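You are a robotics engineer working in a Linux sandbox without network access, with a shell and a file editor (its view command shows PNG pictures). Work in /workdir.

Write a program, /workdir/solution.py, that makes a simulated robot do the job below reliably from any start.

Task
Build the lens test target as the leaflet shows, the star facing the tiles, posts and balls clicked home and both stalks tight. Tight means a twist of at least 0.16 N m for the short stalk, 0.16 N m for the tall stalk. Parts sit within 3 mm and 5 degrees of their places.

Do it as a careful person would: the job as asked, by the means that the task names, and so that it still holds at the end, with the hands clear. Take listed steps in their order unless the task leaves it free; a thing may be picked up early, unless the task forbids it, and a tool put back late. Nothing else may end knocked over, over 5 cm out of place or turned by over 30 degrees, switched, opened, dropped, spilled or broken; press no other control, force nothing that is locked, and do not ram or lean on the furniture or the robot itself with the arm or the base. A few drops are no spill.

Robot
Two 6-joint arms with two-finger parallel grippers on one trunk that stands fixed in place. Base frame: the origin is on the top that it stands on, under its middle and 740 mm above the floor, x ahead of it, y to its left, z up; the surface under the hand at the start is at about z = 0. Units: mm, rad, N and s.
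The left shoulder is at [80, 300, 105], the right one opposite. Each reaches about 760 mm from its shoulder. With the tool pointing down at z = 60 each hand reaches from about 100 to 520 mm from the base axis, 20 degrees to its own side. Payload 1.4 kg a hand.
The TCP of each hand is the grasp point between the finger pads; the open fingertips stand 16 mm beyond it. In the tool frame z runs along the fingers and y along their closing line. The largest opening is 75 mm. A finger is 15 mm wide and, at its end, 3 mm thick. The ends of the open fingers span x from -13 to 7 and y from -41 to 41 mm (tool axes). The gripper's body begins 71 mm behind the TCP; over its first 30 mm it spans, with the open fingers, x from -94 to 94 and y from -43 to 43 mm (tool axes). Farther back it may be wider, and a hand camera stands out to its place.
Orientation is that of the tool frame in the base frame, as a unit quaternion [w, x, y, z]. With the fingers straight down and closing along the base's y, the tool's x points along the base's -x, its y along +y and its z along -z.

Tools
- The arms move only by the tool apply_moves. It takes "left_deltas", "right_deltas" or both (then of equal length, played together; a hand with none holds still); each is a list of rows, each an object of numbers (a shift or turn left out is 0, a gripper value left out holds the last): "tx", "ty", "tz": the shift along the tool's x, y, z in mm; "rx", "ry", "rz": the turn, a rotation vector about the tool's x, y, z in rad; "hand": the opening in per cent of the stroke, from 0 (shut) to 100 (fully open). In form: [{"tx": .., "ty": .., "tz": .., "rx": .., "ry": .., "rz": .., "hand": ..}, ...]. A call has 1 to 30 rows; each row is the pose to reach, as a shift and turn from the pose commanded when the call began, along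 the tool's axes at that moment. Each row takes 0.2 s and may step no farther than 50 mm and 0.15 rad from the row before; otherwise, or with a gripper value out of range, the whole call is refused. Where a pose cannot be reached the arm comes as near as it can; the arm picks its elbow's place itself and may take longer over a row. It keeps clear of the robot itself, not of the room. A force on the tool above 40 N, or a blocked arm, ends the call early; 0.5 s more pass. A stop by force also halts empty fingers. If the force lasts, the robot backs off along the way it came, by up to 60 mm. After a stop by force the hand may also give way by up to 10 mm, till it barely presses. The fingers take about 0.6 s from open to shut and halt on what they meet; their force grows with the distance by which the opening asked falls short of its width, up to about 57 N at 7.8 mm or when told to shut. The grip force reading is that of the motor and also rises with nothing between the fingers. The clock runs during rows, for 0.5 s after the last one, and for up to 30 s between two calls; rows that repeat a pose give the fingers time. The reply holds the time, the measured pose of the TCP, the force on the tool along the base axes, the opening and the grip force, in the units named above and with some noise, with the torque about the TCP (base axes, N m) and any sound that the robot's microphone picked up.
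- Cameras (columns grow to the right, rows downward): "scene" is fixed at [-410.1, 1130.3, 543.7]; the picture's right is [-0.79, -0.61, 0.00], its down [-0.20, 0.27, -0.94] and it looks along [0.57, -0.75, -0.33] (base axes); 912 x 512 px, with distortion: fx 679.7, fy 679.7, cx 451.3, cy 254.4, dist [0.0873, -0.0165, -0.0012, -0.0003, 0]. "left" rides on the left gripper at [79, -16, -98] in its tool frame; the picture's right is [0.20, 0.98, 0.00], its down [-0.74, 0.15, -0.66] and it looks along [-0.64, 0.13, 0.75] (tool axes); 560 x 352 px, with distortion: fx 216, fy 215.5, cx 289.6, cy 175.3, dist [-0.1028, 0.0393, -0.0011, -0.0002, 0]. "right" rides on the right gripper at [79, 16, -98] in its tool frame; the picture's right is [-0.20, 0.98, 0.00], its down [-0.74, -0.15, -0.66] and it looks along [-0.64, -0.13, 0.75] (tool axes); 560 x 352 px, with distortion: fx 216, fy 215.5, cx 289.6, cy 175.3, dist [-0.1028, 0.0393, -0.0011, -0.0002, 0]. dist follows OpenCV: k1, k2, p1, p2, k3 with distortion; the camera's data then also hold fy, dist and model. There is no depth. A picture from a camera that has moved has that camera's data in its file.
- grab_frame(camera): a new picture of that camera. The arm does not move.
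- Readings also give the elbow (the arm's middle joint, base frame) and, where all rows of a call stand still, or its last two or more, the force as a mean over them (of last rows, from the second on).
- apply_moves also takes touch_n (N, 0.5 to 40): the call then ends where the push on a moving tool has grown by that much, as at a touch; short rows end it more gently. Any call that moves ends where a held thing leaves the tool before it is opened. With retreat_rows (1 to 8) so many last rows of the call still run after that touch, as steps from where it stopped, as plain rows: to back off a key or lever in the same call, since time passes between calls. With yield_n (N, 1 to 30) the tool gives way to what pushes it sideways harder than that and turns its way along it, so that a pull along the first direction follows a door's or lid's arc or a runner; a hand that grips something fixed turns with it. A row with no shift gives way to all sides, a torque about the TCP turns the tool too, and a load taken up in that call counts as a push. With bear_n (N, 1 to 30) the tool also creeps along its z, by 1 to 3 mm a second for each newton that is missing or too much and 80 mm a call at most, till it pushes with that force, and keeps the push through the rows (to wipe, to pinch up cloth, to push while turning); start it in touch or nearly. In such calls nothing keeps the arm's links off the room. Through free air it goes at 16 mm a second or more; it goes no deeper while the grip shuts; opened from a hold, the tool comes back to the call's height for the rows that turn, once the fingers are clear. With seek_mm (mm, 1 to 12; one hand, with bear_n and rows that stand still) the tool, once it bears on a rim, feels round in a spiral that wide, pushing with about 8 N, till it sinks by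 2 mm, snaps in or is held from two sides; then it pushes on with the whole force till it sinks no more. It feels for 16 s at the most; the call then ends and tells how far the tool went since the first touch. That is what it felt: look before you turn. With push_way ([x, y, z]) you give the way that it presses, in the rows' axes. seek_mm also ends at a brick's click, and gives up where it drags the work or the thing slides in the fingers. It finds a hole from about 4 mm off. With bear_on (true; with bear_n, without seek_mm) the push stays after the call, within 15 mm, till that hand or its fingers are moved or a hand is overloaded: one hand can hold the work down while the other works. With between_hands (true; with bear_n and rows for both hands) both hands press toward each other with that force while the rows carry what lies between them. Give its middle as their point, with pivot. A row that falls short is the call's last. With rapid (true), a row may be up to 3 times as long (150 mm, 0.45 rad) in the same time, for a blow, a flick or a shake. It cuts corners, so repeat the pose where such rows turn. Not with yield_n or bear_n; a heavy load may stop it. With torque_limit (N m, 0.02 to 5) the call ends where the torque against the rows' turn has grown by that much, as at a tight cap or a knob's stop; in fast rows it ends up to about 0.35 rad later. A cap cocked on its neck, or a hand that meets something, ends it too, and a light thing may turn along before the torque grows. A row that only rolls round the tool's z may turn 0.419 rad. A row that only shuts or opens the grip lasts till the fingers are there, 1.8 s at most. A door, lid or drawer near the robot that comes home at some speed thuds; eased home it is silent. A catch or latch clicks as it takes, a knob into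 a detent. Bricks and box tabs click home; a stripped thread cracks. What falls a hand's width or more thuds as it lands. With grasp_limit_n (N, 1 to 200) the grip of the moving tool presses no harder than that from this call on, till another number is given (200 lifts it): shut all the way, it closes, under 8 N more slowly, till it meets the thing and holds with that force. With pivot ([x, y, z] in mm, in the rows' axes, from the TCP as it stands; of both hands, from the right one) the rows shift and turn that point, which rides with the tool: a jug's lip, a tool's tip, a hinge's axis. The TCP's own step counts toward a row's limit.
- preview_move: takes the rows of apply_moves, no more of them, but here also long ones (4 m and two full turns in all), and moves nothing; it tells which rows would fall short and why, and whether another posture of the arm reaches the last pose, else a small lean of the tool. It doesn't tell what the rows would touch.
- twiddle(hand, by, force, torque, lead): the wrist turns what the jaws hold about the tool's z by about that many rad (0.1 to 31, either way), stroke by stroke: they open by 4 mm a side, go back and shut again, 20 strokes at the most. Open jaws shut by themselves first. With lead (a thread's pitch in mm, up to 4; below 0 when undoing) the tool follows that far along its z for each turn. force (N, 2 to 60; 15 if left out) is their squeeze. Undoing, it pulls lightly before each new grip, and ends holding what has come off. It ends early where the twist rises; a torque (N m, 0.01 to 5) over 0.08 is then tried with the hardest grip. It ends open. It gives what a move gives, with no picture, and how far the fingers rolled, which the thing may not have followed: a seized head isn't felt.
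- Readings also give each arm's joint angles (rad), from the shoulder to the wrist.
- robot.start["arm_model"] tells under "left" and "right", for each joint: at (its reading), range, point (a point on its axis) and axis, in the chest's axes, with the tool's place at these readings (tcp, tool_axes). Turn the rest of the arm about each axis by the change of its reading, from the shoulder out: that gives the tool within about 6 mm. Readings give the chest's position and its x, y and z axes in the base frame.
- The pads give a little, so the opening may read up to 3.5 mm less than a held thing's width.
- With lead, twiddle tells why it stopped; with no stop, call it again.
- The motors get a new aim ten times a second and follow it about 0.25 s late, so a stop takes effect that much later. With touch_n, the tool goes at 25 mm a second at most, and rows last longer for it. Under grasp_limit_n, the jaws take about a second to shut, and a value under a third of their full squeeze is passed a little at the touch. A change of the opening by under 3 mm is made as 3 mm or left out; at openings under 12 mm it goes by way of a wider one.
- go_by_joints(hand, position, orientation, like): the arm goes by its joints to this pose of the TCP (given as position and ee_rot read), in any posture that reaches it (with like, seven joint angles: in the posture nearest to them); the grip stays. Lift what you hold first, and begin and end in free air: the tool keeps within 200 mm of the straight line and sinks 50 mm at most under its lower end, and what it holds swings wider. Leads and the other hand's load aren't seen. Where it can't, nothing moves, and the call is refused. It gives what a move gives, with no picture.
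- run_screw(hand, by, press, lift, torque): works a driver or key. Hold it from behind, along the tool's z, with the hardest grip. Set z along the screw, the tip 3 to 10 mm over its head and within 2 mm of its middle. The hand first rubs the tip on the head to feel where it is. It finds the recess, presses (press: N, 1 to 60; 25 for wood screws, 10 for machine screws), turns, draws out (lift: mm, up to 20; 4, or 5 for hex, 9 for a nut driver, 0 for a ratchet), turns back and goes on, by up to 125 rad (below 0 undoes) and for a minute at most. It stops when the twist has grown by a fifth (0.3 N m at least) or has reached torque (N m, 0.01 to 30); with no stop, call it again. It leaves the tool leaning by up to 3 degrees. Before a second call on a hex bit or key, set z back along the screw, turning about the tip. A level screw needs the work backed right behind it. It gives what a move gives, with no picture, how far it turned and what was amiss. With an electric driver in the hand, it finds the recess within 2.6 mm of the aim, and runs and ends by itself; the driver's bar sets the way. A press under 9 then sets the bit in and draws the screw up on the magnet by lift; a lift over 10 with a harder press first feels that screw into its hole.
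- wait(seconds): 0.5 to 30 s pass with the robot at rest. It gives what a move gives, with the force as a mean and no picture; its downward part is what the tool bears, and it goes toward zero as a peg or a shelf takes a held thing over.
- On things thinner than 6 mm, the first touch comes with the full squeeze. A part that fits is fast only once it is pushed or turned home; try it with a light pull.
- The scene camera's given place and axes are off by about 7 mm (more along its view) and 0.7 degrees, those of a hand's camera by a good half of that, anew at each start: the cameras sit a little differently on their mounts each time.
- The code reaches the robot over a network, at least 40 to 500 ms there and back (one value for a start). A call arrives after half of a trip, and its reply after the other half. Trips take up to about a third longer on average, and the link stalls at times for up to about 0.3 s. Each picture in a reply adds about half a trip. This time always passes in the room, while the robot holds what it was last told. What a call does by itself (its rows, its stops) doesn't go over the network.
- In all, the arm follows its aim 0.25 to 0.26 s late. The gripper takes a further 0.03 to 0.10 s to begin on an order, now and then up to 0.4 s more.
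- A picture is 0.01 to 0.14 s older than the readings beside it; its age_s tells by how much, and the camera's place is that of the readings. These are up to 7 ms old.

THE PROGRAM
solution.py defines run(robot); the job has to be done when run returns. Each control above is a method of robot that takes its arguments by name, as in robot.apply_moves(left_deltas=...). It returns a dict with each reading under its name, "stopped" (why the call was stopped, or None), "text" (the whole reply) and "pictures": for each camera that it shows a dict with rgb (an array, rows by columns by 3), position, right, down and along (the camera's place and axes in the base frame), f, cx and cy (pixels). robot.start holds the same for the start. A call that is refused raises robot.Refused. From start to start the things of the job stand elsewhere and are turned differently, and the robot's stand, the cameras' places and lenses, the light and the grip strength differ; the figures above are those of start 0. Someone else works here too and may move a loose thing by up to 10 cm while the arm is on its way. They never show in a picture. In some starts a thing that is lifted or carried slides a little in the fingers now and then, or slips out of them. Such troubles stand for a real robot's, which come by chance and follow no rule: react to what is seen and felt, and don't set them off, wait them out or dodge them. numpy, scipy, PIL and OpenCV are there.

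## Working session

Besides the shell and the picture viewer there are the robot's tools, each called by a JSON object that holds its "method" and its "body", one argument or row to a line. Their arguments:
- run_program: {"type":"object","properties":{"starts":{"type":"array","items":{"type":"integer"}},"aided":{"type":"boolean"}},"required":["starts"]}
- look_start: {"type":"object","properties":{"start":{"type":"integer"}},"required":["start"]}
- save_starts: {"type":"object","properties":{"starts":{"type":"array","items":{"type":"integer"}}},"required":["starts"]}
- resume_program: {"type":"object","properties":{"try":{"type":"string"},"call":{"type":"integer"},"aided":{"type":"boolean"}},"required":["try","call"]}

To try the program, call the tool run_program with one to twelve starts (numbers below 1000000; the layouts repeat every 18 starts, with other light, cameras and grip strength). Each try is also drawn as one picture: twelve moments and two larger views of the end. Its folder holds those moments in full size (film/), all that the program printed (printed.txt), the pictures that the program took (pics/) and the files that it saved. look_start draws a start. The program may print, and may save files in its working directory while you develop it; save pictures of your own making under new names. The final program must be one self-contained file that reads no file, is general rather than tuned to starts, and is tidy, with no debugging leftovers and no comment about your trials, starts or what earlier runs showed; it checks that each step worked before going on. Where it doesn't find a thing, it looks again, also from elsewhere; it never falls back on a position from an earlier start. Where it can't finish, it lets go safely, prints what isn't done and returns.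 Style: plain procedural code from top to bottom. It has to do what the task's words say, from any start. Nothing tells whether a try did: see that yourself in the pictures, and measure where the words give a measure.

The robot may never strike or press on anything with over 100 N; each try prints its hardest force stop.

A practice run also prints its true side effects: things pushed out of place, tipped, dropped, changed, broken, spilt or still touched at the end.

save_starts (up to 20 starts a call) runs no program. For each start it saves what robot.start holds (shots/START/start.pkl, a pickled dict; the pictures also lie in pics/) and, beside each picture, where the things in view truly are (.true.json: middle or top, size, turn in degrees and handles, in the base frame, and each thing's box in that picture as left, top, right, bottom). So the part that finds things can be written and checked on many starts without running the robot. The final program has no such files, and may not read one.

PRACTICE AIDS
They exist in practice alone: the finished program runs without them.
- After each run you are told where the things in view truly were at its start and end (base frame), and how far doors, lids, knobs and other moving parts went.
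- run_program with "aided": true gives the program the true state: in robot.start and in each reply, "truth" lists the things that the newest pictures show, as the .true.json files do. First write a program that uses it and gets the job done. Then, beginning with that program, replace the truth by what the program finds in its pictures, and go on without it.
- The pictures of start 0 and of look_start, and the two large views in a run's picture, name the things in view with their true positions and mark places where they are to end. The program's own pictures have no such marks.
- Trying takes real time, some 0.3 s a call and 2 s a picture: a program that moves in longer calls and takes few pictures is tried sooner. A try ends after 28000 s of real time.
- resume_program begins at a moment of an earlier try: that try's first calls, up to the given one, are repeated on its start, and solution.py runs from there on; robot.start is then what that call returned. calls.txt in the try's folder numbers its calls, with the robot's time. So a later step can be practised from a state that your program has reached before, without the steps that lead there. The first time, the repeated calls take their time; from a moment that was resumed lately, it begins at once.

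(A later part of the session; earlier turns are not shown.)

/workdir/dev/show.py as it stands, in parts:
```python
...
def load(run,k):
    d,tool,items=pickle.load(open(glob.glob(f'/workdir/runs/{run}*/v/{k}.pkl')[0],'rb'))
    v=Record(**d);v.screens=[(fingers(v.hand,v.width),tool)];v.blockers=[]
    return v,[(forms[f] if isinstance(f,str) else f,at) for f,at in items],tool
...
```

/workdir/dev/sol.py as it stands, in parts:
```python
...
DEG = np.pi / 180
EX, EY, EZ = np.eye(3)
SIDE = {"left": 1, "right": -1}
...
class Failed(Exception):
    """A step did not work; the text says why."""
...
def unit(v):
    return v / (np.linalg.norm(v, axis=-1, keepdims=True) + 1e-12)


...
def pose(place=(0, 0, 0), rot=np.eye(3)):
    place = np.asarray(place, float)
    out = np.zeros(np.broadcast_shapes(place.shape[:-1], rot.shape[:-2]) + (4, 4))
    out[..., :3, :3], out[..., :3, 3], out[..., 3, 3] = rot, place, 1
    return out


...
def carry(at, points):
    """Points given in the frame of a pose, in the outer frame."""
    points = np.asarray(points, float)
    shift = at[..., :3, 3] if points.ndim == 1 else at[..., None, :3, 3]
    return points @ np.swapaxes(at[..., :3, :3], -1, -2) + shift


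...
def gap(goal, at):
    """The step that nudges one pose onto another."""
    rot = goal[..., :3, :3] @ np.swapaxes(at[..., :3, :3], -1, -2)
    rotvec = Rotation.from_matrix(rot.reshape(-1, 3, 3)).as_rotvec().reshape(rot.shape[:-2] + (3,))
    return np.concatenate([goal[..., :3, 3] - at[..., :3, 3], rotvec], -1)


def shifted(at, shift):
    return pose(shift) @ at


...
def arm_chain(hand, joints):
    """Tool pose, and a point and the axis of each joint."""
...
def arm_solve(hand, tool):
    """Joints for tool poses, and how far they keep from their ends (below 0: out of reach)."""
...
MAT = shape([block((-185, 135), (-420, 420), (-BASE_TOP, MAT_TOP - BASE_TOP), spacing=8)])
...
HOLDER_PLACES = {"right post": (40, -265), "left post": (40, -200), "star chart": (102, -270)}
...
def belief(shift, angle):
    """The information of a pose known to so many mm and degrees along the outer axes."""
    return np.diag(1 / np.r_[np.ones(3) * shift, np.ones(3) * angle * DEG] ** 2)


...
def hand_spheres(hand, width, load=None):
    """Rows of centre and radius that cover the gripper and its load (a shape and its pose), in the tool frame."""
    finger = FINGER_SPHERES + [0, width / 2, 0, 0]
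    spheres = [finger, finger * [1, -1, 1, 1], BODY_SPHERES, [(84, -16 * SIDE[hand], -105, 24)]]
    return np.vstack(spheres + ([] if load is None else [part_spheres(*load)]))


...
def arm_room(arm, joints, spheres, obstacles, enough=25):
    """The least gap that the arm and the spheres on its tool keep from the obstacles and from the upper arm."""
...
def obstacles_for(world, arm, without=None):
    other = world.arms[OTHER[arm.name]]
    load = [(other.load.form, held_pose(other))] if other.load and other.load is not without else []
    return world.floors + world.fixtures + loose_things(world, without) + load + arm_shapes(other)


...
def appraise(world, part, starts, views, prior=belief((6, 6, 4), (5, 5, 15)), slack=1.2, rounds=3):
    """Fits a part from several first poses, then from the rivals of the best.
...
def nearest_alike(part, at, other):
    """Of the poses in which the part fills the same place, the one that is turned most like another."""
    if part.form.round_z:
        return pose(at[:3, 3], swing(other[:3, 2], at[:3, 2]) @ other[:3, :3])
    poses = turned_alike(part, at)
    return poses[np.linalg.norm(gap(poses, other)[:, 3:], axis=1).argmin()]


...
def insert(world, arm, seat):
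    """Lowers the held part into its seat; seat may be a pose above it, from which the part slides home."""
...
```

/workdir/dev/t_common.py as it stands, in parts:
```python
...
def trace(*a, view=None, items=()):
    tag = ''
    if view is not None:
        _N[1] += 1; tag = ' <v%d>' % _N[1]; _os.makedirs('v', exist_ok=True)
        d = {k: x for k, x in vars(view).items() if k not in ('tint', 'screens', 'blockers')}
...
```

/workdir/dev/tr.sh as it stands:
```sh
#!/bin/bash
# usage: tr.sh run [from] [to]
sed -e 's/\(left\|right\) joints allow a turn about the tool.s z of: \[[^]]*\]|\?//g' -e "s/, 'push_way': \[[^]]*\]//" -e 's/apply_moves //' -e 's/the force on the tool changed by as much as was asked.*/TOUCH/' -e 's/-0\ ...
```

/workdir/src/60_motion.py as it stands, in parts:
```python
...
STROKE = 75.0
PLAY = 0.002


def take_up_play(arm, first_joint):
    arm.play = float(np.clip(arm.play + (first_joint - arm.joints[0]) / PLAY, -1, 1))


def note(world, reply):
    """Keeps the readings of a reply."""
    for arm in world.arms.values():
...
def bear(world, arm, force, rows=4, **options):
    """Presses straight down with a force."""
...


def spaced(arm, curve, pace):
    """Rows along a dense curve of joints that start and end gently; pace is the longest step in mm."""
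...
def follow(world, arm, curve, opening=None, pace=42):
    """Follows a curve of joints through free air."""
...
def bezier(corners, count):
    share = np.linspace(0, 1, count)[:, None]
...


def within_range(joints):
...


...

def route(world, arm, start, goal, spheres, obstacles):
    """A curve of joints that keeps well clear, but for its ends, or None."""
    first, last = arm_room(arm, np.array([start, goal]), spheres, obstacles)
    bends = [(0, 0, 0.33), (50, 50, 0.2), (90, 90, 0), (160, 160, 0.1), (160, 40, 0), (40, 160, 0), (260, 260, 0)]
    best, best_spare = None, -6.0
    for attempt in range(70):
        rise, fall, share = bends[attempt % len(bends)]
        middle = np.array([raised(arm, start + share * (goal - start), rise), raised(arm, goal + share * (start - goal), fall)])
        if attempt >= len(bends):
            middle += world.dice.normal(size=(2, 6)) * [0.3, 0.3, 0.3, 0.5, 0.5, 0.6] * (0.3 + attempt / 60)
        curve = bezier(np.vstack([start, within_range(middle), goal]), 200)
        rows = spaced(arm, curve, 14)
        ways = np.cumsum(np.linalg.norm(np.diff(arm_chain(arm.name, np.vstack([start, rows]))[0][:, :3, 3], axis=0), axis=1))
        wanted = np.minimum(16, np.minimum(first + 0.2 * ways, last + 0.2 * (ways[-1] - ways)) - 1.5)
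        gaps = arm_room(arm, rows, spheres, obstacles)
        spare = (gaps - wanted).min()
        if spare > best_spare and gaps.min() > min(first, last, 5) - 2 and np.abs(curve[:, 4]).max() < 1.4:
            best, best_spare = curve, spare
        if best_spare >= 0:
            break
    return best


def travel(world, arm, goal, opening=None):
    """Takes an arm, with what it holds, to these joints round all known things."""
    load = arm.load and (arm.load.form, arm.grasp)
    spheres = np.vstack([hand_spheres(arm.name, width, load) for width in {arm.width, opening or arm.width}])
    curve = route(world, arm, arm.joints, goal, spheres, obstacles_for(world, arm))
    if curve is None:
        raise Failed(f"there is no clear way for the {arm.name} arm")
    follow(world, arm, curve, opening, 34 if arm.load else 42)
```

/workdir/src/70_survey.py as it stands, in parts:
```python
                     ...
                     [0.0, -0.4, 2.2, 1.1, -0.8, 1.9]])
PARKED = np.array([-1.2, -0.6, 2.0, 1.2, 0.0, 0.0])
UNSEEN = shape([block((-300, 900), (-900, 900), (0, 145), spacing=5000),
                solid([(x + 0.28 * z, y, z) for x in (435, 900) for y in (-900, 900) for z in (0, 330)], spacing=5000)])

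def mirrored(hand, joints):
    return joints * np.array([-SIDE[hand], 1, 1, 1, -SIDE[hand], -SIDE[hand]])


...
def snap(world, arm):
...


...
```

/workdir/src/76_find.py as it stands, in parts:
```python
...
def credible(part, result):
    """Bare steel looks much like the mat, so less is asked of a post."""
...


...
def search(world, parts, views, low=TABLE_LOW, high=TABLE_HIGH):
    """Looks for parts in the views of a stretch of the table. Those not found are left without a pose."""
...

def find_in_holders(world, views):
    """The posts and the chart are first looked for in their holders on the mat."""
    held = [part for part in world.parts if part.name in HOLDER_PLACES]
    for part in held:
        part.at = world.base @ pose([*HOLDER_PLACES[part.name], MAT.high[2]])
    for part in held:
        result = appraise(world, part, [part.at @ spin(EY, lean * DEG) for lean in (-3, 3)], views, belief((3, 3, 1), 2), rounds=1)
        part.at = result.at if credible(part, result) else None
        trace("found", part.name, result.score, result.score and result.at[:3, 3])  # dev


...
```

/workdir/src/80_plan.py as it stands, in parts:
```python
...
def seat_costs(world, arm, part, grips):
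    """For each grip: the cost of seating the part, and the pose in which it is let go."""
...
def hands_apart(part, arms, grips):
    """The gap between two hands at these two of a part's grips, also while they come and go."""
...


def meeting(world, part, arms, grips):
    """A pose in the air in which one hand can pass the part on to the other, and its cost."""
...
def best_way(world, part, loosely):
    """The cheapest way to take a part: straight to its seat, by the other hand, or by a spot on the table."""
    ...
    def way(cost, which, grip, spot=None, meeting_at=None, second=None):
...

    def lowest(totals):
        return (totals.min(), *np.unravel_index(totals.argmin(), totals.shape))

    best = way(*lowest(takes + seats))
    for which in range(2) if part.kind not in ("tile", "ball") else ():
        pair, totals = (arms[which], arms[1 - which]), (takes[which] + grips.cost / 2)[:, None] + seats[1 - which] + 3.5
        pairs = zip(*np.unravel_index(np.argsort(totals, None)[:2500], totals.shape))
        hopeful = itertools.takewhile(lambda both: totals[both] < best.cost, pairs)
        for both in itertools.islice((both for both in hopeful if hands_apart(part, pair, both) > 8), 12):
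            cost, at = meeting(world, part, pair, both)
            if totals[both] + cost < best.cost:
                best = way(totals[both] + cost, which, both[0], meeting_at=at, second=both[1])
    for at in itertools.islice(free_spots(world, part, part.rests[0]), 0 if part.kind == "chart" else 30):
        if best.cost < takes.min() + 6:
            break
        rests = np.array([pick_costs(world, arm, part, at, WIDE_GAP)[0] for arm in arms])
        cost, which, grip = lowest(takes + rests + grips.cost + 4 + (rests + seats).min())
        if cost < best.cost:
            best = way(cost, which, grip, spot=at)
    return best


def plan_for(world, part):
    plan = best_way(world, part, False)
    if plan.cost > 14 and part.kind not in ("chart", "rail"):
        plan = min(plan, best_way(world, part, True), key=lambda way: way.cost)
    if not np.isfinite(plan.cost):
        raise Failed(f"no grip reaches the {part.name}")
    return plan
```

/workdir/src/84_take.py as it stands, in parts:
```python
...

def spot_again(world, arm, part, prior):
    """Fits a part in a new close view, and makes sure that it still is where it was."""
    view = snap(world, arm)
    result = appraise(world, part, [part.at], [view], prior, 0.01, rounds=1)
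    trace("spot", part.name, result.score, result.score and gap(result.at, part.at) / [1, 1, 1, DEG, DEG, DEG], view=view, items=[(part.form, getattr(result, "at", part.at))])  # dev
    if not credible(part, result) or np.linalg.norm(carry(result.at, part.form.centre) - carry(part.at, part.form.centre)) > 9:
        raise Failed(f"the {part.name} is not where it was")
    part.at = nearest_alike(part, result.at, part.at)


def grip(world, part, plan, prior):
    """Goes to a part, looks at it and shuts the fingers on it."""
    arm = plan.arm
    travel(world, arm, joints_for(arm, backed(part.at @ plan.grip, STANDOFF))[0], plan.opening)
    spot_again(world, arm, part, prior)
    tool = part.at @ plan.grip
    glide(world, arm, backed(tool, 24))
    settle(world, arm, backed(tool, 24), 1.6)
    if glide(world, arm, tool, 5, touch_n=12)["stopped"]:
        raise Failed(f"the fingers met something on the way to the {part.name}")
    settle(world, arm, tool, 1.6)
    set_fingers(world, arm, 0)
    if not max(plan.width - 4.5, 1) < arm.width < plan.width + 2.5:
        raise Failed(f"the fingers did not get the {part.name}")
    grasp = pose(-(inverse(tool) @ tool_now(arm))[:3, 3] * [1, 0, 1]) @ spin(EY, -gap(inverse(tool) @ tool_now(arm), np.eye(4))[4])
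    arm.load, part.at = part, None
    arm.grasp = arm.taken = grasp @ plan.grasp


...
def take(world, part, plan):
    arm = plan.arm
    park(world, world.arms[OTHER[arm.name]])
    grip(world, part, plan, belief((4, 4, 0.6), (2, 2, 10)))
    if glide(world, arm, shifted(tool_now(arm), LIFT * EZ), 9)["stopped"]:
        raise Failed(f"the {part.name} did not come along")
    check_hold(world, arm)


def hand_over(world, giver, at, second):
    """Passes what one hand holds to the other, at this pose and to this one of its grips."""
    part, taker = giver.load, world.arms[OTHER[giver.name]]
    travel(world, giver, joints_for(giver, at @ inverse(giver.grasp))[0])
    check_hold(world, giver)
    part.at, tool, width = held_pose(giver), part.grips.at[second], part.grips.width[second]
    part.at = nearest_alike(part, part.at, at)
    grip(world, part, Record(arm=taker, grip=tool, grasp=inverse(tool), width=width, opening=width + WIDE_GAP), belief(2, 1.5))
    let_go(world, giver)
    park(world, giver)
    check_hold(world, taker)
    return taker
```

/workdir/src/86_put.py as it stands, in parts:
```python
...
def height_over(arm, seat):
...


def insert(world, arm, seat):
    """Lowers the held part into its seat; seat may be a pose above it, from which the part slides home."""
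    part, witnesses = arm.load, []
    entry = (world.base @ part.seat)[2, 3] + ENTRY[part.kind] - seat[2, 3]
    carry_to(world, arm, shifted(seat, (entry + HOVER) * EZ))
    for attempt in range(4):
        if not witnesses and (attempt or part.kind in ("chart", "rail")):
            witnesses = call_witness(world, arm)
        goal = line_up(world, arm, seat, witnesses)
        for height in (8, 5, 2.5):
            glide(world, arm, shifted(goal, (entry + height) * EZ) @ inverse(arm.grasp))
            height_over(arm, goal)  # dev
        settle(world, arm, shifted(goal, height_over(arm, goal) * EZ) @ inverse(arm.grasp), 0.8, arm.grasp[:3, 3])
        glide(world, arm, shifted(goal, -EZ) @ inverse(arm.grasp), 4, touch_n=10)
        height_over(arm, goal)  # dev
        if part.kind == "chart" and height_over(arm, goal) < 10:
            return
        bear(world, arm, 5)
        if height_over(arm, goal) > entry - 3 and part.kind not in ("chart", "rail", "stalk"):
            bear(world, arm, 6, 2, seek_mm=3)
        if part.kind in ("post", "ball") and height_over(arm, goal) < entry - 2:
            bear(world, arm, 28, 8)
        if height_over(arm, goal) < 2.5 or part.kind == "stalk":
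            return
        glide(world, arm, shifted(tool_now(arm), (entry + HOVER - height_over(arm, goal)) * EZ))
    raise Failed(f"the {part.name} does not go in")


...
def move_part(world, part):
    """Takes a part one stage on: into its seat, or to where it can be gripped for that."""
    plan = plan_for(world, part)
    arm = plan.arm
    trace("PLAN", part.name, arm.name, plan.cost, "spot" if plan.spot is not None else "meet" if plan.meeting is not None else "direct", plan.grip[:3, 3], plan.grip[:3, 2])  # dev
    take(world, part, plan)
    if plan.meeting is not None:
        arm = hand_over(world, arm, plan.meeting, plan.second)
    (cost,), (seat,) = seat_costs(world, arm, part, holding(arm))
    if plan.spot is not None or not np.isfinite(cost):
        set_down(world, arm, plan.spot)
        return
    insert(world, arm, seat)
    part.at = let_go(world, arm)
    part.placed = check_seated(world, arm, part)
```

View /tmp/a.png

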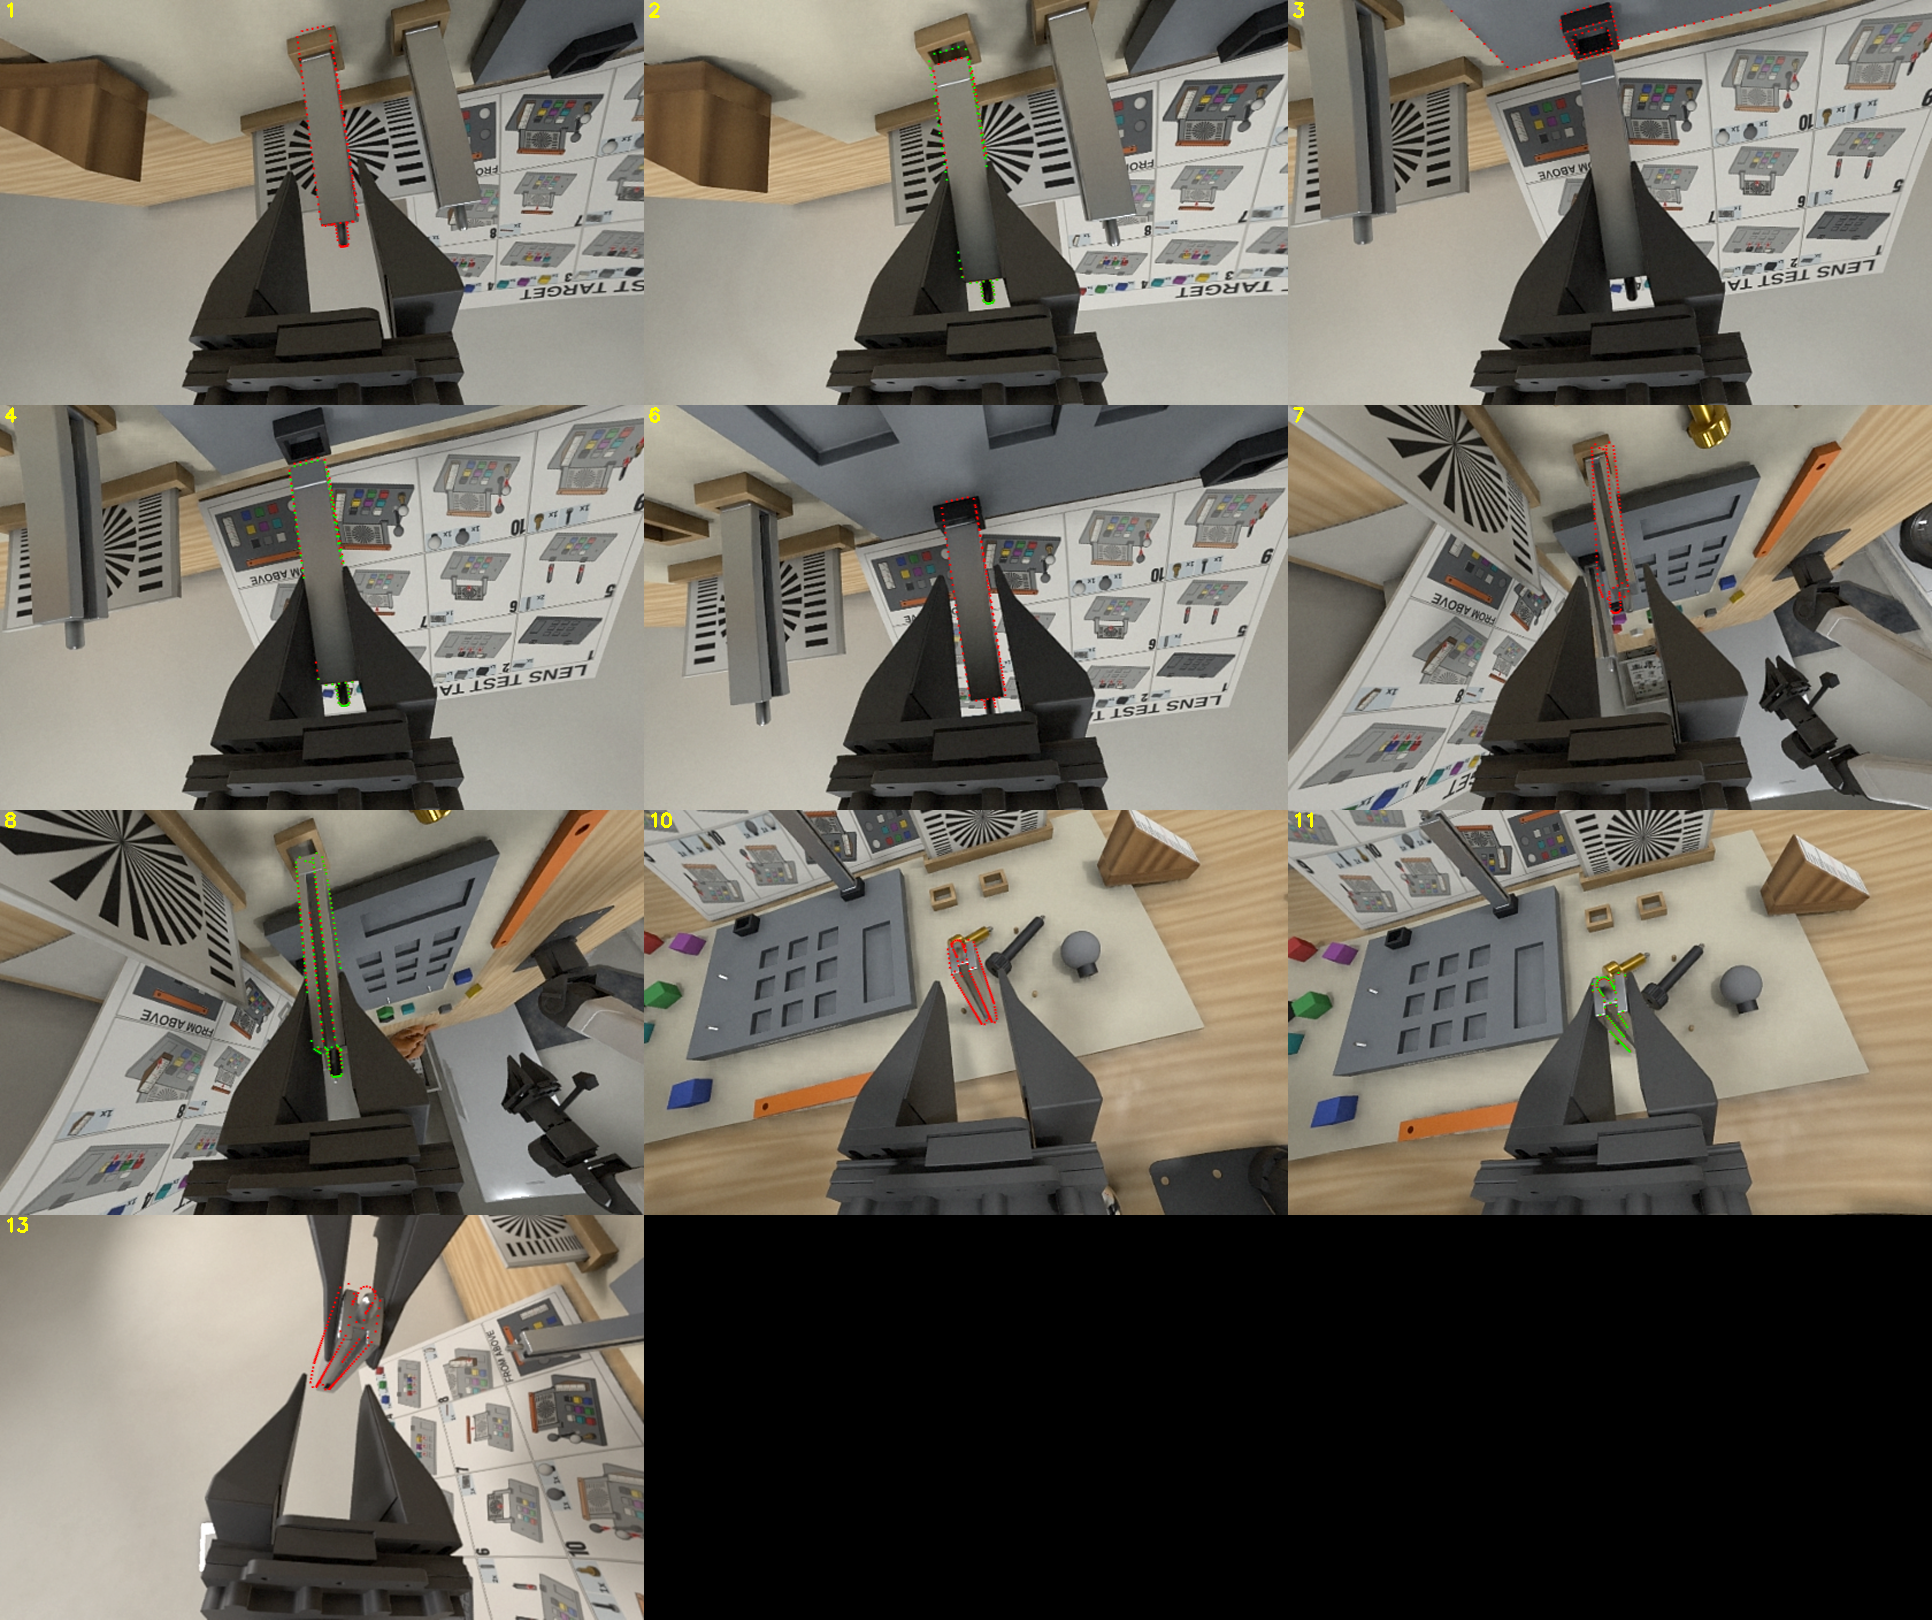

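```bash
cd /workdir; cat > dev/rp.py <<'E'
import sys,re,glob
t=open(glob.glob(f'/workdir/runs/{sys.argv[1]}*/replies.txt')[0]).read().split('\n#');h=sys.argv[2]
for b in t:
    L=b.lstrip('#').splitlines();n=int(L[0].split()[0])
    if int(sys.argv[3])<=n<=int(sys.argv[4]) and 'grab' not in L[0]:
        d={l.split(':')[0]:l.split(':',1)[1].strip() for l in L[1:] if ':' in l}
        print(re.sub(r", 'push_way.*\]",'',L[0]).replace('apply_moves ',''),d['clock'],d[h+'_position'],d[h+'_ee_rot'],'F',d[h+'_force'],'M',d[h+'_moment'],d[h+'_width'],d[h+'_grip_force'])
E
python3 dev/rp.py 010_start0 right 67 73; python3 dev/rp.py 010_start5 right 64 69; python3 - <<'E'
import pickle,sys
sys.path.insert(0,'/workdir/dev')
import numpy as np,sol
np.set_printoptions(precision=2,suppress=True,linewidth=170)
for n in range(0,18,2):
    w,V=pickle.load(open(f'/tmp/det{n}.pkl','rb'))
    print([ (a.fault[18:25]/sol.DEG).round(2).tolist() for a in w.arms.values()])
E
```

```text
67 {} (0.5s real) 151.9 [447.8, 50.5, 121.1] [0.372, 0.007, 0.928, 0.031] F [-3.0, -4.8, -3.6] M [0.12, -0.02, -0.03] 19.5 56.9
68 {} (0.5s real) 152.7 [448.3, 50.9, 122.0] [0.373, 0.008, 0.927, 0.032] F [-2.3, -3.5, -2.7] M [0.1, 0.0, 0.0] 19.5 57.1
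69 {'touch_n': 10} (1.1s real) 154.3 [448.2, 49.3, 108.1] [0.376, 0.006, 0.926, 0.028] F [3.8, 4.5, 3.7] M [-0.05, 0.14, 0.03] 19.5 56.5
70 {'bear_n': 5} (1.2s real) 155.7 [448.6, 49.0, 107.6] [0.377, 0.007, 0.926, 0.027] F [2.6, 3.9, 5.2] M [-0.1, 0.18, -0.01] 19.5 56.3
71 {'bear_n': 28} (1.7s real) 157.9 [452.9, 48.4, 96.8] [0.403, 0.006, 0.915, 0.019] F [-12.1, -2.7, 24.4] M [-0.29, 0.12, -0.07] 19.5 57.4
72 {} (0.5s real) 158.8 [448.3, 50.7, 76.7] [0.376, -0.001, 0.926, 0.026] F [0.5, 2.1, 2.1] M [-0.1, -0.01, 0.02] 27.4 0.1
73 {} (0.3s real) 160.0 [428.0, 52.8, 93.9] [0.372, 0.002, 0.928, 0.03] F [3.0, 4.5, -0.1] M [0.01, 0.03, 0.05] 27.4 0.0
64 {} (0.4s real) 159.1 [459.3, -53.6, 140.2] [0.277, 0.009, 0.961, 0.021] F [5.1, 4.1, 1.7] M [-0.08, 0.06, -0.02] 19.6 56.6
65 {'touch_n': 10} (0.9s real) 160.7 [458.4, -51.3, 126.6] [0.277, 0.01, 0.961, 0.022] F [5.4, 3.2, 5.1] M [-0.05, 0.16, 0.05] 19.6 57.2
66 {'bear_n': 5} (1.1s real) 162.2 [458.3, -51.4, 126.0] [0.278, 0.01, 0.96, 0.022] F [4.3, 2.9, 6.9] M [-0.09, 0.19, 0.01] 19.6 57.2
67 {'bear_n': 28} (1.9s real) 164.6 [458.7, -52.2, 116.1] [0.29, 0.011, 0.957, 0.02] F [-9.0, -1.6, 26.0] M [-0.5, 0.42, -0.14] 19.6 56.6
68 {} (1.9s real) 166.9 [458.5, -52.0, 125.3] [0.298, 0.011, 0.954, 0.023] F [0.2, -0.5, -0.6] M [-0.01, -0.03, 0.03] 27.4 0.0
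69 {} (0.3s real) 168.2 [447.3, -49.7, 124.5] [0.282, 0.009, 0.959, 0.021] F [-1.9, -2.2, -3.3] M [0.03, -0.05, 0.02] 27.4 0.0
[[0.0, 0.08, 0.11, 0.35, 0.82, 0.0, -0.1], [0.0, 0.08, 0.05, -0.08, -0.07, 0.0, 0.05]]
[[0.0, -0.0, 0.03, -0.29, 0.03, -0.0, 0.0], [0.0, 0.07, 0.1, 0.19, 0.7, 0.0, -0.02]]
[[0.0, 0.04, 0.07, -0.09, 0.36, 0.0, 0.04], [0.0, 0.05, 0.01, 0.47, 0.39, 0.0, 0.03]]
[[0.0, 0.06, 0.11, 0.1, 0.75, 0.0, -0.14], [0.0, 0.15, 0.1, 0.18, -0.43, 0.0, -0.08]]
[[0.0, 0.04, 0.09, 0.12, 0.18, -0.0, -0.03], [0.0, 0.13, 0.1, -0.51, 0.69, 0.0, -0.15]]
[[0.0, 0.06, 0.06, 0.02, 0.68, -0.0, -0.09], [0.0, 0.06, 0.02, 0.19, 0.14, 0.0, 0.02]]
[[0.0, 0.06, 0.08, 0.12, 0.05, -0.0, -0.04], [0.0, 0.09, 0.08, 0.38, -0.3, 0.0, 0.02]]
[[0.0, 0.07, 0.09, 0.16, 0.11, -0.0, -0.1], [0.0, 0.15, 0.04, -0.2, -0.0, 0.0, -0.05]]
[[0.0, 0.06, 0.0, 0.17, 0.3, -0.0, -0.01], [0.0, 0.01, 0.09, 0.18, 0.27, 0.0, -0.06]]
```

```bash
cd /workdir; export OMP_NUM_THREADS=1 OPENBLAS_NUM_THREADS=1
cat > dev/ed.py <<'E'
def sub(p,*pairs):
    p='/workdir/src/'+p;s=open(p).read()
    for a,b in pairs:
        assert a in s,(p,a)
        s=s.replace(a,b)
    open(p,'w').write(s)
def fn(p,name,new):
    """replace a top-level function"""
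    import re
    p='/workdir/src/'+p;s=open(p).read()
    m=re.search(r'^def %s\(.*?(?=^\S|\Z)'%name,s[0:],re.S|re.M) 
    i=s.index('def %s('%name) if s.startswith('def %s('%name) else s.index('\ndef %s('%name)+1
    m=re.search(r'\n\n\n(?=\S)',s[i:]);j=i+m.start()+1 if m else len(s)
    s=s[:i]+(new.strip('\n')+'\n' if new.strip() else '')+(s[j:] if new.strip() else s[j:].lstrip('\n'))
    open(p,'w').write(s)
E
cd dev; python3 - <<'E'
from ed import *
fn('60_motion.py','raised','''
def displaced(arm, joints, shift):
    return within_range(arm_solve(arm.name, shifted(arm_chain(arm.name, joints)[0], shift))[0])


def way_out(arm, joints, spheres, obstacles):
    """The direction, from straight up to straight back, in which the hand best gets clear."""
    back = -arm_chain(arm.name, joints)[0][:3, 2]
    ways = unit(np.array([EZ, EZ + back, back]))
    rows = displaced(arm, joints, ways[:, None] * np.array([10, 20, 35, 55])[:, None])
    return ways[np.argmax(arm_room(arm, rows, spheres, obstacles, 16).sum(1) - [0, 0.5, 1])]
''')
fn('60_motion.py','route','''
def route(world, arm, start, goal, spheres, obstacles):
    """A curve of joints that keeps well clear, but for its ends, or None."""
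    first, last = arm_room(arm, np.array([start, goal]), spheres, obstacles)
    leave, arrive = (way_out(arm, joints, spheres, obstacles) for joints in (start, goal))
    bends = [(0, 0, 0.33), (50, 50, 0.2), (90, 90, 0), (160, 160, 0.1), (160, 40, 0), (40, 160, 0), (160, 160, 0), (260, 260, 0)]
    best, best_spare = None, -6.0
    for attempt in range(80):
        rise, fall, share = bends[attempt % len(bends)]
        middle = np.array([displaced(arm, start + share * (goal - start), rise * leave),
                           displaced(arm, goal + share * (start - goal), fall * arrive)])
        if attempt >= len(bends):
            middle += world.dice.normal(size=(2, 6)) * [0.3, 0.3, 0.3, 0.5, 0.5, 0.6] * attempt / 60
        curve = bezier(np.vstack([start, within_range(middle), goal]), 200)
        rows = spaced(arm, curve, 10)
        ways = np.cumsum(np.linalg.norm(np.diff(arm_chain(arm.name, np.vstack([start, rows]))[0][:, :3, 3], axis=0), axis=1))
        wanted = np.minimum(16, np.minimum(first + 0.15 * ways, last + 0.15 * (ways[-1] - ways)) - 1.5)
        gaps = arm_room(arm, rows, spheres, obstacles)
        spare = (gaps - wanted).min()
        if spare > best_spare and gaps.min() > min(first, last, 5) - 2 and np.abs(curve[:, 4]).max() < 1.4:
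            best, best_spare = curve, spare
        if best_spare >= 0:
            break
    return best
''')
fn('60_motion.py','travel','''
def travel(world, arm, goal, opening=None):
    """Takes an arm, with what it holds, to these joints round all known things, if need be by way of a higher pose."""
    load, obstacles = arm.load and (arm.load.form, arm.grasp), obstacles_for(world, arm)
    spheres = np.vstack([hand_spheres(arm.name, width, load) for width in {arm.width, opening or arm.width}])
    ends = [displaced(arm, joints, 70 * way_out(arm, joints, spheres, obstacles)) for joints in (arm.joints, goal)]
    for stops in ([], ends[:1], ends[1:], ends, [mirrored(arm.name, RAISED)]):
        curves = []
        for start, end in itertools.pairwise([arm.joints, *stops, goal]):
            curves.append(route(world, arm, start, end, spheres, obstacles))
            if curves[-1] is None:
                break
        else:
            trace("travel", arm.name, len(stops)) if stops else None  # dev
            for curve in curves:
                follow(world, arm, curve, opening, 34 if arm.load else 42)
            return
    raise Failed(f"there is no clear way for the {arm.name} arm")
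''')
sub('60_motion.py',("PLAY = 0.002\n",'''PLAY = 0.002
# Joints of the right arm (the left mirrors them) that keep it out of the way, and that hold its hand high over its side.
PARKED = np.array([-1.2, -0.6, 2.0, 1.2, 0.0, 0.0])
RAISED = np.array([0.1, -0.5, 1.8, 1.2, 0.0, 0.0])


def mirrored(hand, joints):
    return joints * np.array([-SIDE[hand], 1, 1, 1, -SIDE[hand], -SIDE[hand]])
'''))
sub('70_survey.py',("PARKED = np.array([-1.2, -0.6, 2.0, 1.2, 0.0, 0.0])\n",""))
fn('70_survey.py','mirrored','')
fn('80_plan.py','plan_for','''
def at_rest(world):
    """The world as it is when both arms are parked."""
    arms = {hand: Record(**dict(vars(arm), joints=mirrored(hand, PARKED))) for hand, arm in world.arms.items()}
    return Record(**dict(vars(world), arms=arms))


def plan_for(world, part):
    plan = best_way(at_rest(world), part, False)
    if plan.cost > 14 and part.kind not in ("chart", "rail"):
        plan = min(plan, best_way(at_rest(world), part, True), key=lambda way: way.cost)
    if not np.isfinite(plan.cost):
        raise Failed(f"no grip reaches the {part.name}")
    plan.arm = world.arms[plan.arm.name]
    return plan
''')
sub('80_plan.py',('''        for both in itertools.islice((both for both in hopeful if hands_apart(part, pair, both) > 8), 12):
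            cost, at = meeting(world, part, pair, both)
            if totals[both] + cost < best.cost:
                best = way(totals[both] + cost, which, both[0], meeting_at=at, second=both[1])
''','''        apart = ((both, hands_apart(part, pair, both)) for both in hopeful)
        for both, clear in itertools.islice((row for row in apart if row[1] > 8), 16):
            cost, at = meeting(world, part, pair, both)
            cost += totals[both] + max(0, 20 - clear) / 6
            if cost < best.cost:
                best = way(cost, which, both[0], meeting_at=at, second=both[1])
'''))
fn('84_take.py','spot_again','''
def spot_again(world, arm, part, loose):
    """Fits a part in a new close view and, if it lies loose, makes sure that it still is where it was."""
    view, prior = snap(world, arm), belief((2, 2, 0.6), (1.5, 1.5, 6)) if loose else belief(1.2, 1)
    result = appraise(world, part, [part.at], [view], prior, 0.01, rounds=1)
    trace("spot", part.name, result.score, result.score and result.support, result.score and gap(result.at, part.at) / [1, 1, 1, DEG, DEG, DEG], view=view, items=[(part.form, getattr(result, "at", part.at))])  # dev
    if credible(part, result) and np.linalg.norm(carry(result.at, part.form.centre) - carry(part.at, part.form.centre)) < 9:
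        part.at = nearest_alike(part, result.at, part.at)
    elif loose:
        part.at = None
        raise Failed(f"the {part.name} is not where it was")
''')
sub('84_take.py',("def grip(world, part, plan, prior):","def grip(world, part, plan, loose):"),("spot_again(world, arm, part, prior)","spot_again(world, arm, part, loose)"),
("grip(world, part, plan, belief((4, 4, 0.6), (2, 2, 10)))","grip(world, part, plan, not in_holder(world, part))"),(", belief(2, 1.5))",", False)"))
sub('76_find.py',('''def find_in_holders(''','''def in_holder(world, part):
    places = carry(world.base, [(*place, MAT.high[2]) for place in HOLDER_PLACES.values()])
    return part.name in HOLDER_PLACES and np.linalg.norm(places - part.at[:3, 3], axis=1).min() < 8


def find_in_holders('''))
sub('86_put.py',('''part.kind in ("chart", "rail")):
            witnesses''','''part.kind not in ("tile", "ramp")):
            witnesses'''),('''            bear(world, arm, 28, 8)
''','''            click_home(world, arm)
'''),('''def insert(world''','''def click_home(world, arm):
    """Presses harder and harder until something snaps, and tells whether it did."""
    for force in (12, 18, 25, 33, 40):
        heard = "snap" in bear(world, arm, force, 6)["text"]
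        height_over(arm, world.base @ arm.load.seat)  # dev
        if heard:
            break
    bear(world, arm, 1, 6)
    return heard


def insert(world'''),("(cost,), (seat,) = seat_costs(world, arm","(cost,), (seat,) = seat_costs(at_rest(world), arm"))
E
cd ..; python3 dev/build.py t_common.py t_parts.py; cd /tmp; python3 -c "
import sys;sys.path.insert(0,'/workdir');import solution"; cd /workdir/dev; python3 p0.py 0 5 2 10
```

```text
0 6s [373. 130.] stc:R8.0/60 rar:L3.0/40 tas:R4.3/80>0 shs:R5.3/90>0
5 8s [374.  28.] stc:R8.0/20>60 rar:R2.2/50 rar:R4.4/0* tas:R4.5/80>0 shs:L4.6/40*
2 8s [ 386. -265.] grt:R2.4/40 stc:R14.7/20>100 rar:R8.8/0>70
10 29s [383. -75.] stc:R11.1/0>70 rar:R2.8/40 rar:R4.7/30* tas:R5.7/30* shs:R6.5/60*(20s)
```

{"method": "run_program", "body": {
  "starts": [0,5]
}}

```text
start 0: the program crashed; ended at 207 s after 102 calls; force stops 0; side effects: tgt post0 is still touched; picture: runs/011_start0/film.png
truly, at the start (base frame, mm): target base middle [380.0, 130.0, 24.0], turned -90.0 degrees; white tile middle [458.0, 528.0, 17.0], turned 34.0 degrees; grey tile middle [237.0, 502.0, 17.0], turned 172.0 degrees; black tile middle [396.0, 419.0, 17.0], turned 46.0 degrees; teal tile middle [342.0, 393.0, 17.0], turned -1.0 degrees; purple tile middle [479.0, 346.0, 17.0], turned 67.0 degrees; yellow tile middle [182.0, 414.0, 13.0], turned 172.0 degrees; red tile middle [507.0, 429.0, 17.0], turned -47.0 degrees; green tile middle [395.0, 366.0, 17.0], turned 35.0 degrees; blue tile middle [240.0, 277.0, 17.0], turned -86.0 degrees; star chart middle [482.0, -140.0, 59.0], turned -90.0 degrees; orange rail middle [209.0, 82.0, 14.0], turned 92.0 degrees; focus ramp middle [387.0, -313.0, 40.0], turned -5.0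 degrees; grooved post middle [420.0, -70.0, 74.0], turned -90.0 degrees; grooved post middle [420.0, -135.0, 74.0], turned -90.0 degrees; mirror ball middle [81.0, -147.0, 17.0], turned -100.0 degrees
truly, at the end (base frame, mm): target base middle [380.0, 130.0, 24.0], turned -90.0 degrees; white tile middle [458.0, 528.0, 17.0], turned 34.0 degrees; grey tile middle [237.0, 502.0, 17.0], turned 172.0 degrees; black tile middle [396.0, 419.0, 17.0], turned 46.0 degrees; teal tile middle [342.0, 393.0, 17.0], turned -1.0 degrees; purple tile middle [479.0, 346.0, 17.0], turned 67.0 degrees; yellow tile middle [182.0, 414.0, 13.0], turned 172.0 degrees; red tile middle [507.0, 429.0, 17.0], turned -47.0 degrees; green tile middle [395.0, 366.0, 17.0], turned 35.0 degrees; blue tile middle [240.0, 277.0, 17.0], turned -86.0 degrees; star chart middle [482.0, -140.0, 59.0], turned -90.0 degrees; orange rail middle [209.0, 82.0, 14.0], turned 92.0 degrees; focus ramp middle [387.0, -313.0, 40.0], turned -5.0 degrees; grooved post middle [468.0, 215.0, 94.0], turned -90.0 degrees; grooved post middle [460.0, 45.0, 94.0], turned -90.0 degrees; mirror ball middle [81.0, -147.0, 17.0], turned -100.0 degrees
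Traceback (most recent call last):
  File "solution.py", line 1824, in run
    move_part(world,part)
    ~~~~~~~~~^^^^^^^^^^^^
  File "solution.py", line 1767, in move_part
    insert(world, arm, seat)
    ~~~~~~^^^^^^^^^^^^^^^^^^
  File "solution.py", line 1738, in insert
    click_home(world, arm)
    ~~~~~~~~~~^^^^^^^^^^^^
  File "solution.py", line 1709, in click_home
    heard = "snap" in bear(world, arm, force, 6)["text"]
                      ~~~~^^^^^^^^^^^^^^^^^^^^^^
  File "solution.py", line 799, in bear
    return send(world, arm, [arm.joints] * rows, bear_n=force, push_way=(-tool_now(arm)[2, :3]).tolist(), **options)
  File "solution.py", line 767, in send
    return note(world, world.robot.apply_moves(**{arm.name + "_deltas": rows}, **options))
                       ~~~~~~~~~~~~~~~~~~~~~~~^^^^^^^^^^^^^^^^^^^^^^^^^^^^^^^^^^^^^^^^^^^
  File "solution.py", line 1790, in call
    t = _tm.time(); r = getattr(s._r, k)(**kw); _N[0] += 1
                        ~~~~~~~~~~~~~~~~^^^^^^
Refused: 33 is not a number from 1 to 30

start 5: the program crashed; ended at 222 s after 102 calls; force stops 0; side effects: tgt post0 is still touched; picture: runs/011_start5/film.png
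truly, at the start (base frame, mm): target base middle [380.0, 30.0, 24.0], turned -90.0 degrees; white tile middle [505.0, 424.0, 17.0], turned -108.0 degrees; grey tile middle [223.0, 254.0, 17.0], turned -27.0 degrees; black tile middle [238.0, 174.0, 17.0], turned 178.0 degrees; teal tile middle [513.0, 369.0, 17.0], turned 149.0 degrees; purple tile middle [443.0, 213.0, 17.0], turned -59.0 degrees; yellow tile middle [290.0, 255.0, 17.0], turned 170.0 degrees; red tile middle [363.0, 416.0, 17.0], turned 8.0 degrees; green tile middle [506.0, 288.0, 17.0], turned -105.0 degrees; blue tile middle [361.0, 329.0, 17.0], turned -133.0 degrees; star chart middle [482.0, -240.0, 59.0], turned -90.0 degrees; focus ramp middle [343.0, -325.0, 42.0], turned 88.0 degrees; grooved post middle [420.0, -170.0, 74.0], turned -90.0 degrees; grooved post middle [420.0, -235.0, 74.0], turned -90.0 degrees; short stalk middle [345.0, -170.0, 35.0], turned -90.0 degrees; mirror ball middle [275.0, -183.0, 25.0], turned 77.0 degrees
truly, at the end (base frame, mm): target base middle [380.0, 30.0, 24.0], turned -90.0 degrees; white tile middle [505.0, 424.0, 17.0], turned -108.0 degrees; grey tile middle [223.0, 254.0, 17.0], turned -27.0 degrees; teal tile middle [513.0, 369.0, 17.0], turned 149.0 degrees; purple tile middle [443.0, 213.0, 17.0], turned -59.0 degrees; green tile middle [506.0, 288.0, 17.0], turned -105.0 degrees; star chart middle [482.0, -240.0, 59.0], turned -90.0 degrees; orange rail middle [200.0, 9.0, 14.0], turned -122.0 degrees; focus ramp middle [343.0, -325.0, 42.0], turned 88.0 degrees; grooved post middle [468.0, 115.0, 94.0], turned -90.0 degrees; grooved post middle [460.0, -55.0, 94.0], turned -90.0 degrees; short stalk middle [345.0, -170.0, 35.0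], turned -90.0 degrees; mirror ball middle [275.0, -183.0, 25.0], turned 77.0 degrees; tall stalk middle [302.0, -393.0, 14.0], turned -127.0 degrees; grey ball middle [249.0, -294.0, 25.0], turned -4.0 degrees; target leaflet middle [630.0, 30.0, 133.0], turned -90.0 degrees
Traceback (most recent call last):
  File "solution.py", line 1824, in run
    move_part(world,part)
    ~~~~~~~~~^^^^^^^^^^^^
  File "solution.py", line 1767, in move_part
    insert(world, arm, seat)
    ~~~~~~^^^^^^^^^^^^^^^^^^
  File "solution.py", line 1738, in insert
    click_home(world, arm)
    ~~~~~~~~~~^^^^^^^^^^^^
  File "solution.py", line 1709, in click_home
    heard = "snap" in bear(world, arm, force, 6)["text"]
                      ~~~~^^^^^^^^^^^^^^^^^^^^^^
  File "solution.py", line 799, in bear
    return send(world, arm, [arm.joints] * rows, bear_n=force, push_way=(-tool_now(arm)[2, :3]).tolist(), **options)
  File "solution.py", line 767, in send
    return note(world, world.robot.apply_moves(**{arm.name + "_deltas": rows}, **options))
                       ~~~~~~~~~~~~~~~~~~~~~~~^^^^^^^^^^^^^^^^^^^^^^^^^^^^^^^^^^^^^^^^^^^
  File "solution.py", line 1790, in call
    t = _tm.time(); r = getattr(s._r, k)(**kw); _N[0] += 1
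                        ~~~~~~~~~~~~~~~~^^^^^^
Refused: 33 is not a number from 1 to 30
```

```bash
cd /workdir; dev/tr.sh 011_start0 | grep -v settle
```

```text
52 == saved right post
52 PLAN right post right 0.76 direct [-2.8 0 91.4] [0.7 0 -0.7]
54 spot right post 0.11 0.50 [-1.6 -1.3 1.4 0.3 -0.9 -0.6] <v1>
56    > {'touch_n': 12} F [0.1 0.9 2.2] w 35.00 
59 in hand 0.64 91 [0.7 0.8 0.5 0.6 -0.6 0.3] free 0.73 [4.6 0 0.4 0.2 -3.0 0.7] <v2>
63 base 0.93 32 [1.7 -2.6 -0.4 0 0 -0.1] <v3>
63 base 0.58 319 [0.5 1.9 -0.9 0.1 -0.1 0] <v4>
63 in hand 0.68 196 [1.7 0.1 0 0 -1.2 0.1] free 0.70 [2.5 -0.2 0 -0.2 -1.9 0.7] <v5>
63 witness <v6>
64 over [0.8 1.0 20.6 0 -0.2 0]
65 over [-1.2 -1.6 13.6 -0.5 0.2 -0.1]
66 over [-0.9 0 13.9 -0.1 0.4 0.1]
66 over [-0.9 0 13.9 -0.1 0.4 0.1]
72    > {'touch_n': 10} F [1.7 3.2 4.2] w 19.50 
72 over [0.0 -0.4 0.6 0 -0.1 0.1]
73    > {'bear_n': 5} F [1.6 4.4 7.0] w 19.50 
73 over [0.3 -0.7 0.4 0 -0.3 0]
73 over [0.3 -0.7 0.4 0 -0.3 0]
74    > {'bear_n': 12} F [-2.2 3.3 10.7] w 19.50 
74 over [6.6 -2.9 -1.7 0.2 -1.6 -0.2]
75    > {'bear_n': 18} F [-4.8 0 16.9] w 19.50 heard: snap
75 over [11.8 -3.1 -4.6 0 -3.0 -0.5]
76    > {'bear_n': 1} F [-4.7 0.3 7.9] w 19.50 
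76 over [9.2 -0.3 -2.6 -0.1 -2.3 -0.3]
79 base 0.74 103 [2.2 -2.0 -0.7 -0.1 0 -0.2] <v7>
79 seated right post 0.18 [-4.0 1.0 0.3 0 0.8 -2.5] <v8>
79 == saved left post
79 PLAN left post left 0.76 direct [-2.8 0 71.4] [0.7 0 -0.7]
82 spot left post 0.15 0.70 [-1.3 1.5 -0.4 -0.1 -0.2 -0.5] <v9>
85    > {'touch_n': 12} F [-2.8 3.5 -0.6] w 36.00 
88 in hand 0.71 62 [-1.2 0.1 0 -0.2 0.5 0] free 0.72 [-1.5 0 0.2 -0.2 0.7 0.1] <v10>
93 base 0.86 129 [0.0 2.3 0.2 0 0 0] <v11>
93 base 0.74 522 [1.7 0.2 2.5 0.4 -0.7 -0.6] <v12>
93 in hand 0.72 148 [-0.5 -0.3 0.1 -0.1 -0.2 -0.2] free 0.73 [-0.3 -0.3 -0.1 0 -0.7 -0.1] <v13>
93 witness <v14>
94 over [0.2 -1.5 20.0 -0.2 -0.2 -0.3]
95 over [0.3 0.5 18.5 0.1 -0.2 0.1]
96 over [-0.5 0.4 14.6 0.2 0 0]
96 over [-0.5 0.4 14.6 0.2 0 0]
97    > {'touch_n': 10} F [-1.1 0 0] w 19.50 stopped in row 4 (left hand): TOUCH
97 over [1.8 0.3 9.2 0 -0.5 0]
98    > {'bear_n': 5} F [-1.4 0.3 10.1] w 19.50 
98 over [2.3 -0.4 0.3 0 -0.5 0]
98 over [2.3 -0.4 0.3 0 -0.5 0]
99    > {'bear_n': 12} F [-6.2 0.9 12.2] w 19.50 
99 over [7.0 2.0 -0.9 0 -1.5 0]
100    > {'bear_n': 18} F [-9.6 -0.7 18.9] w 19.50 
100 over [11.5 2.2 -2.5 -0.1 -3.0 0.1]
101    > {'bear_n': 25} F [-15.9 0.9 23.7] w 19.50 
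101 over [13.3 2.6 -7.5 0.2 -3.5 0.1]
```

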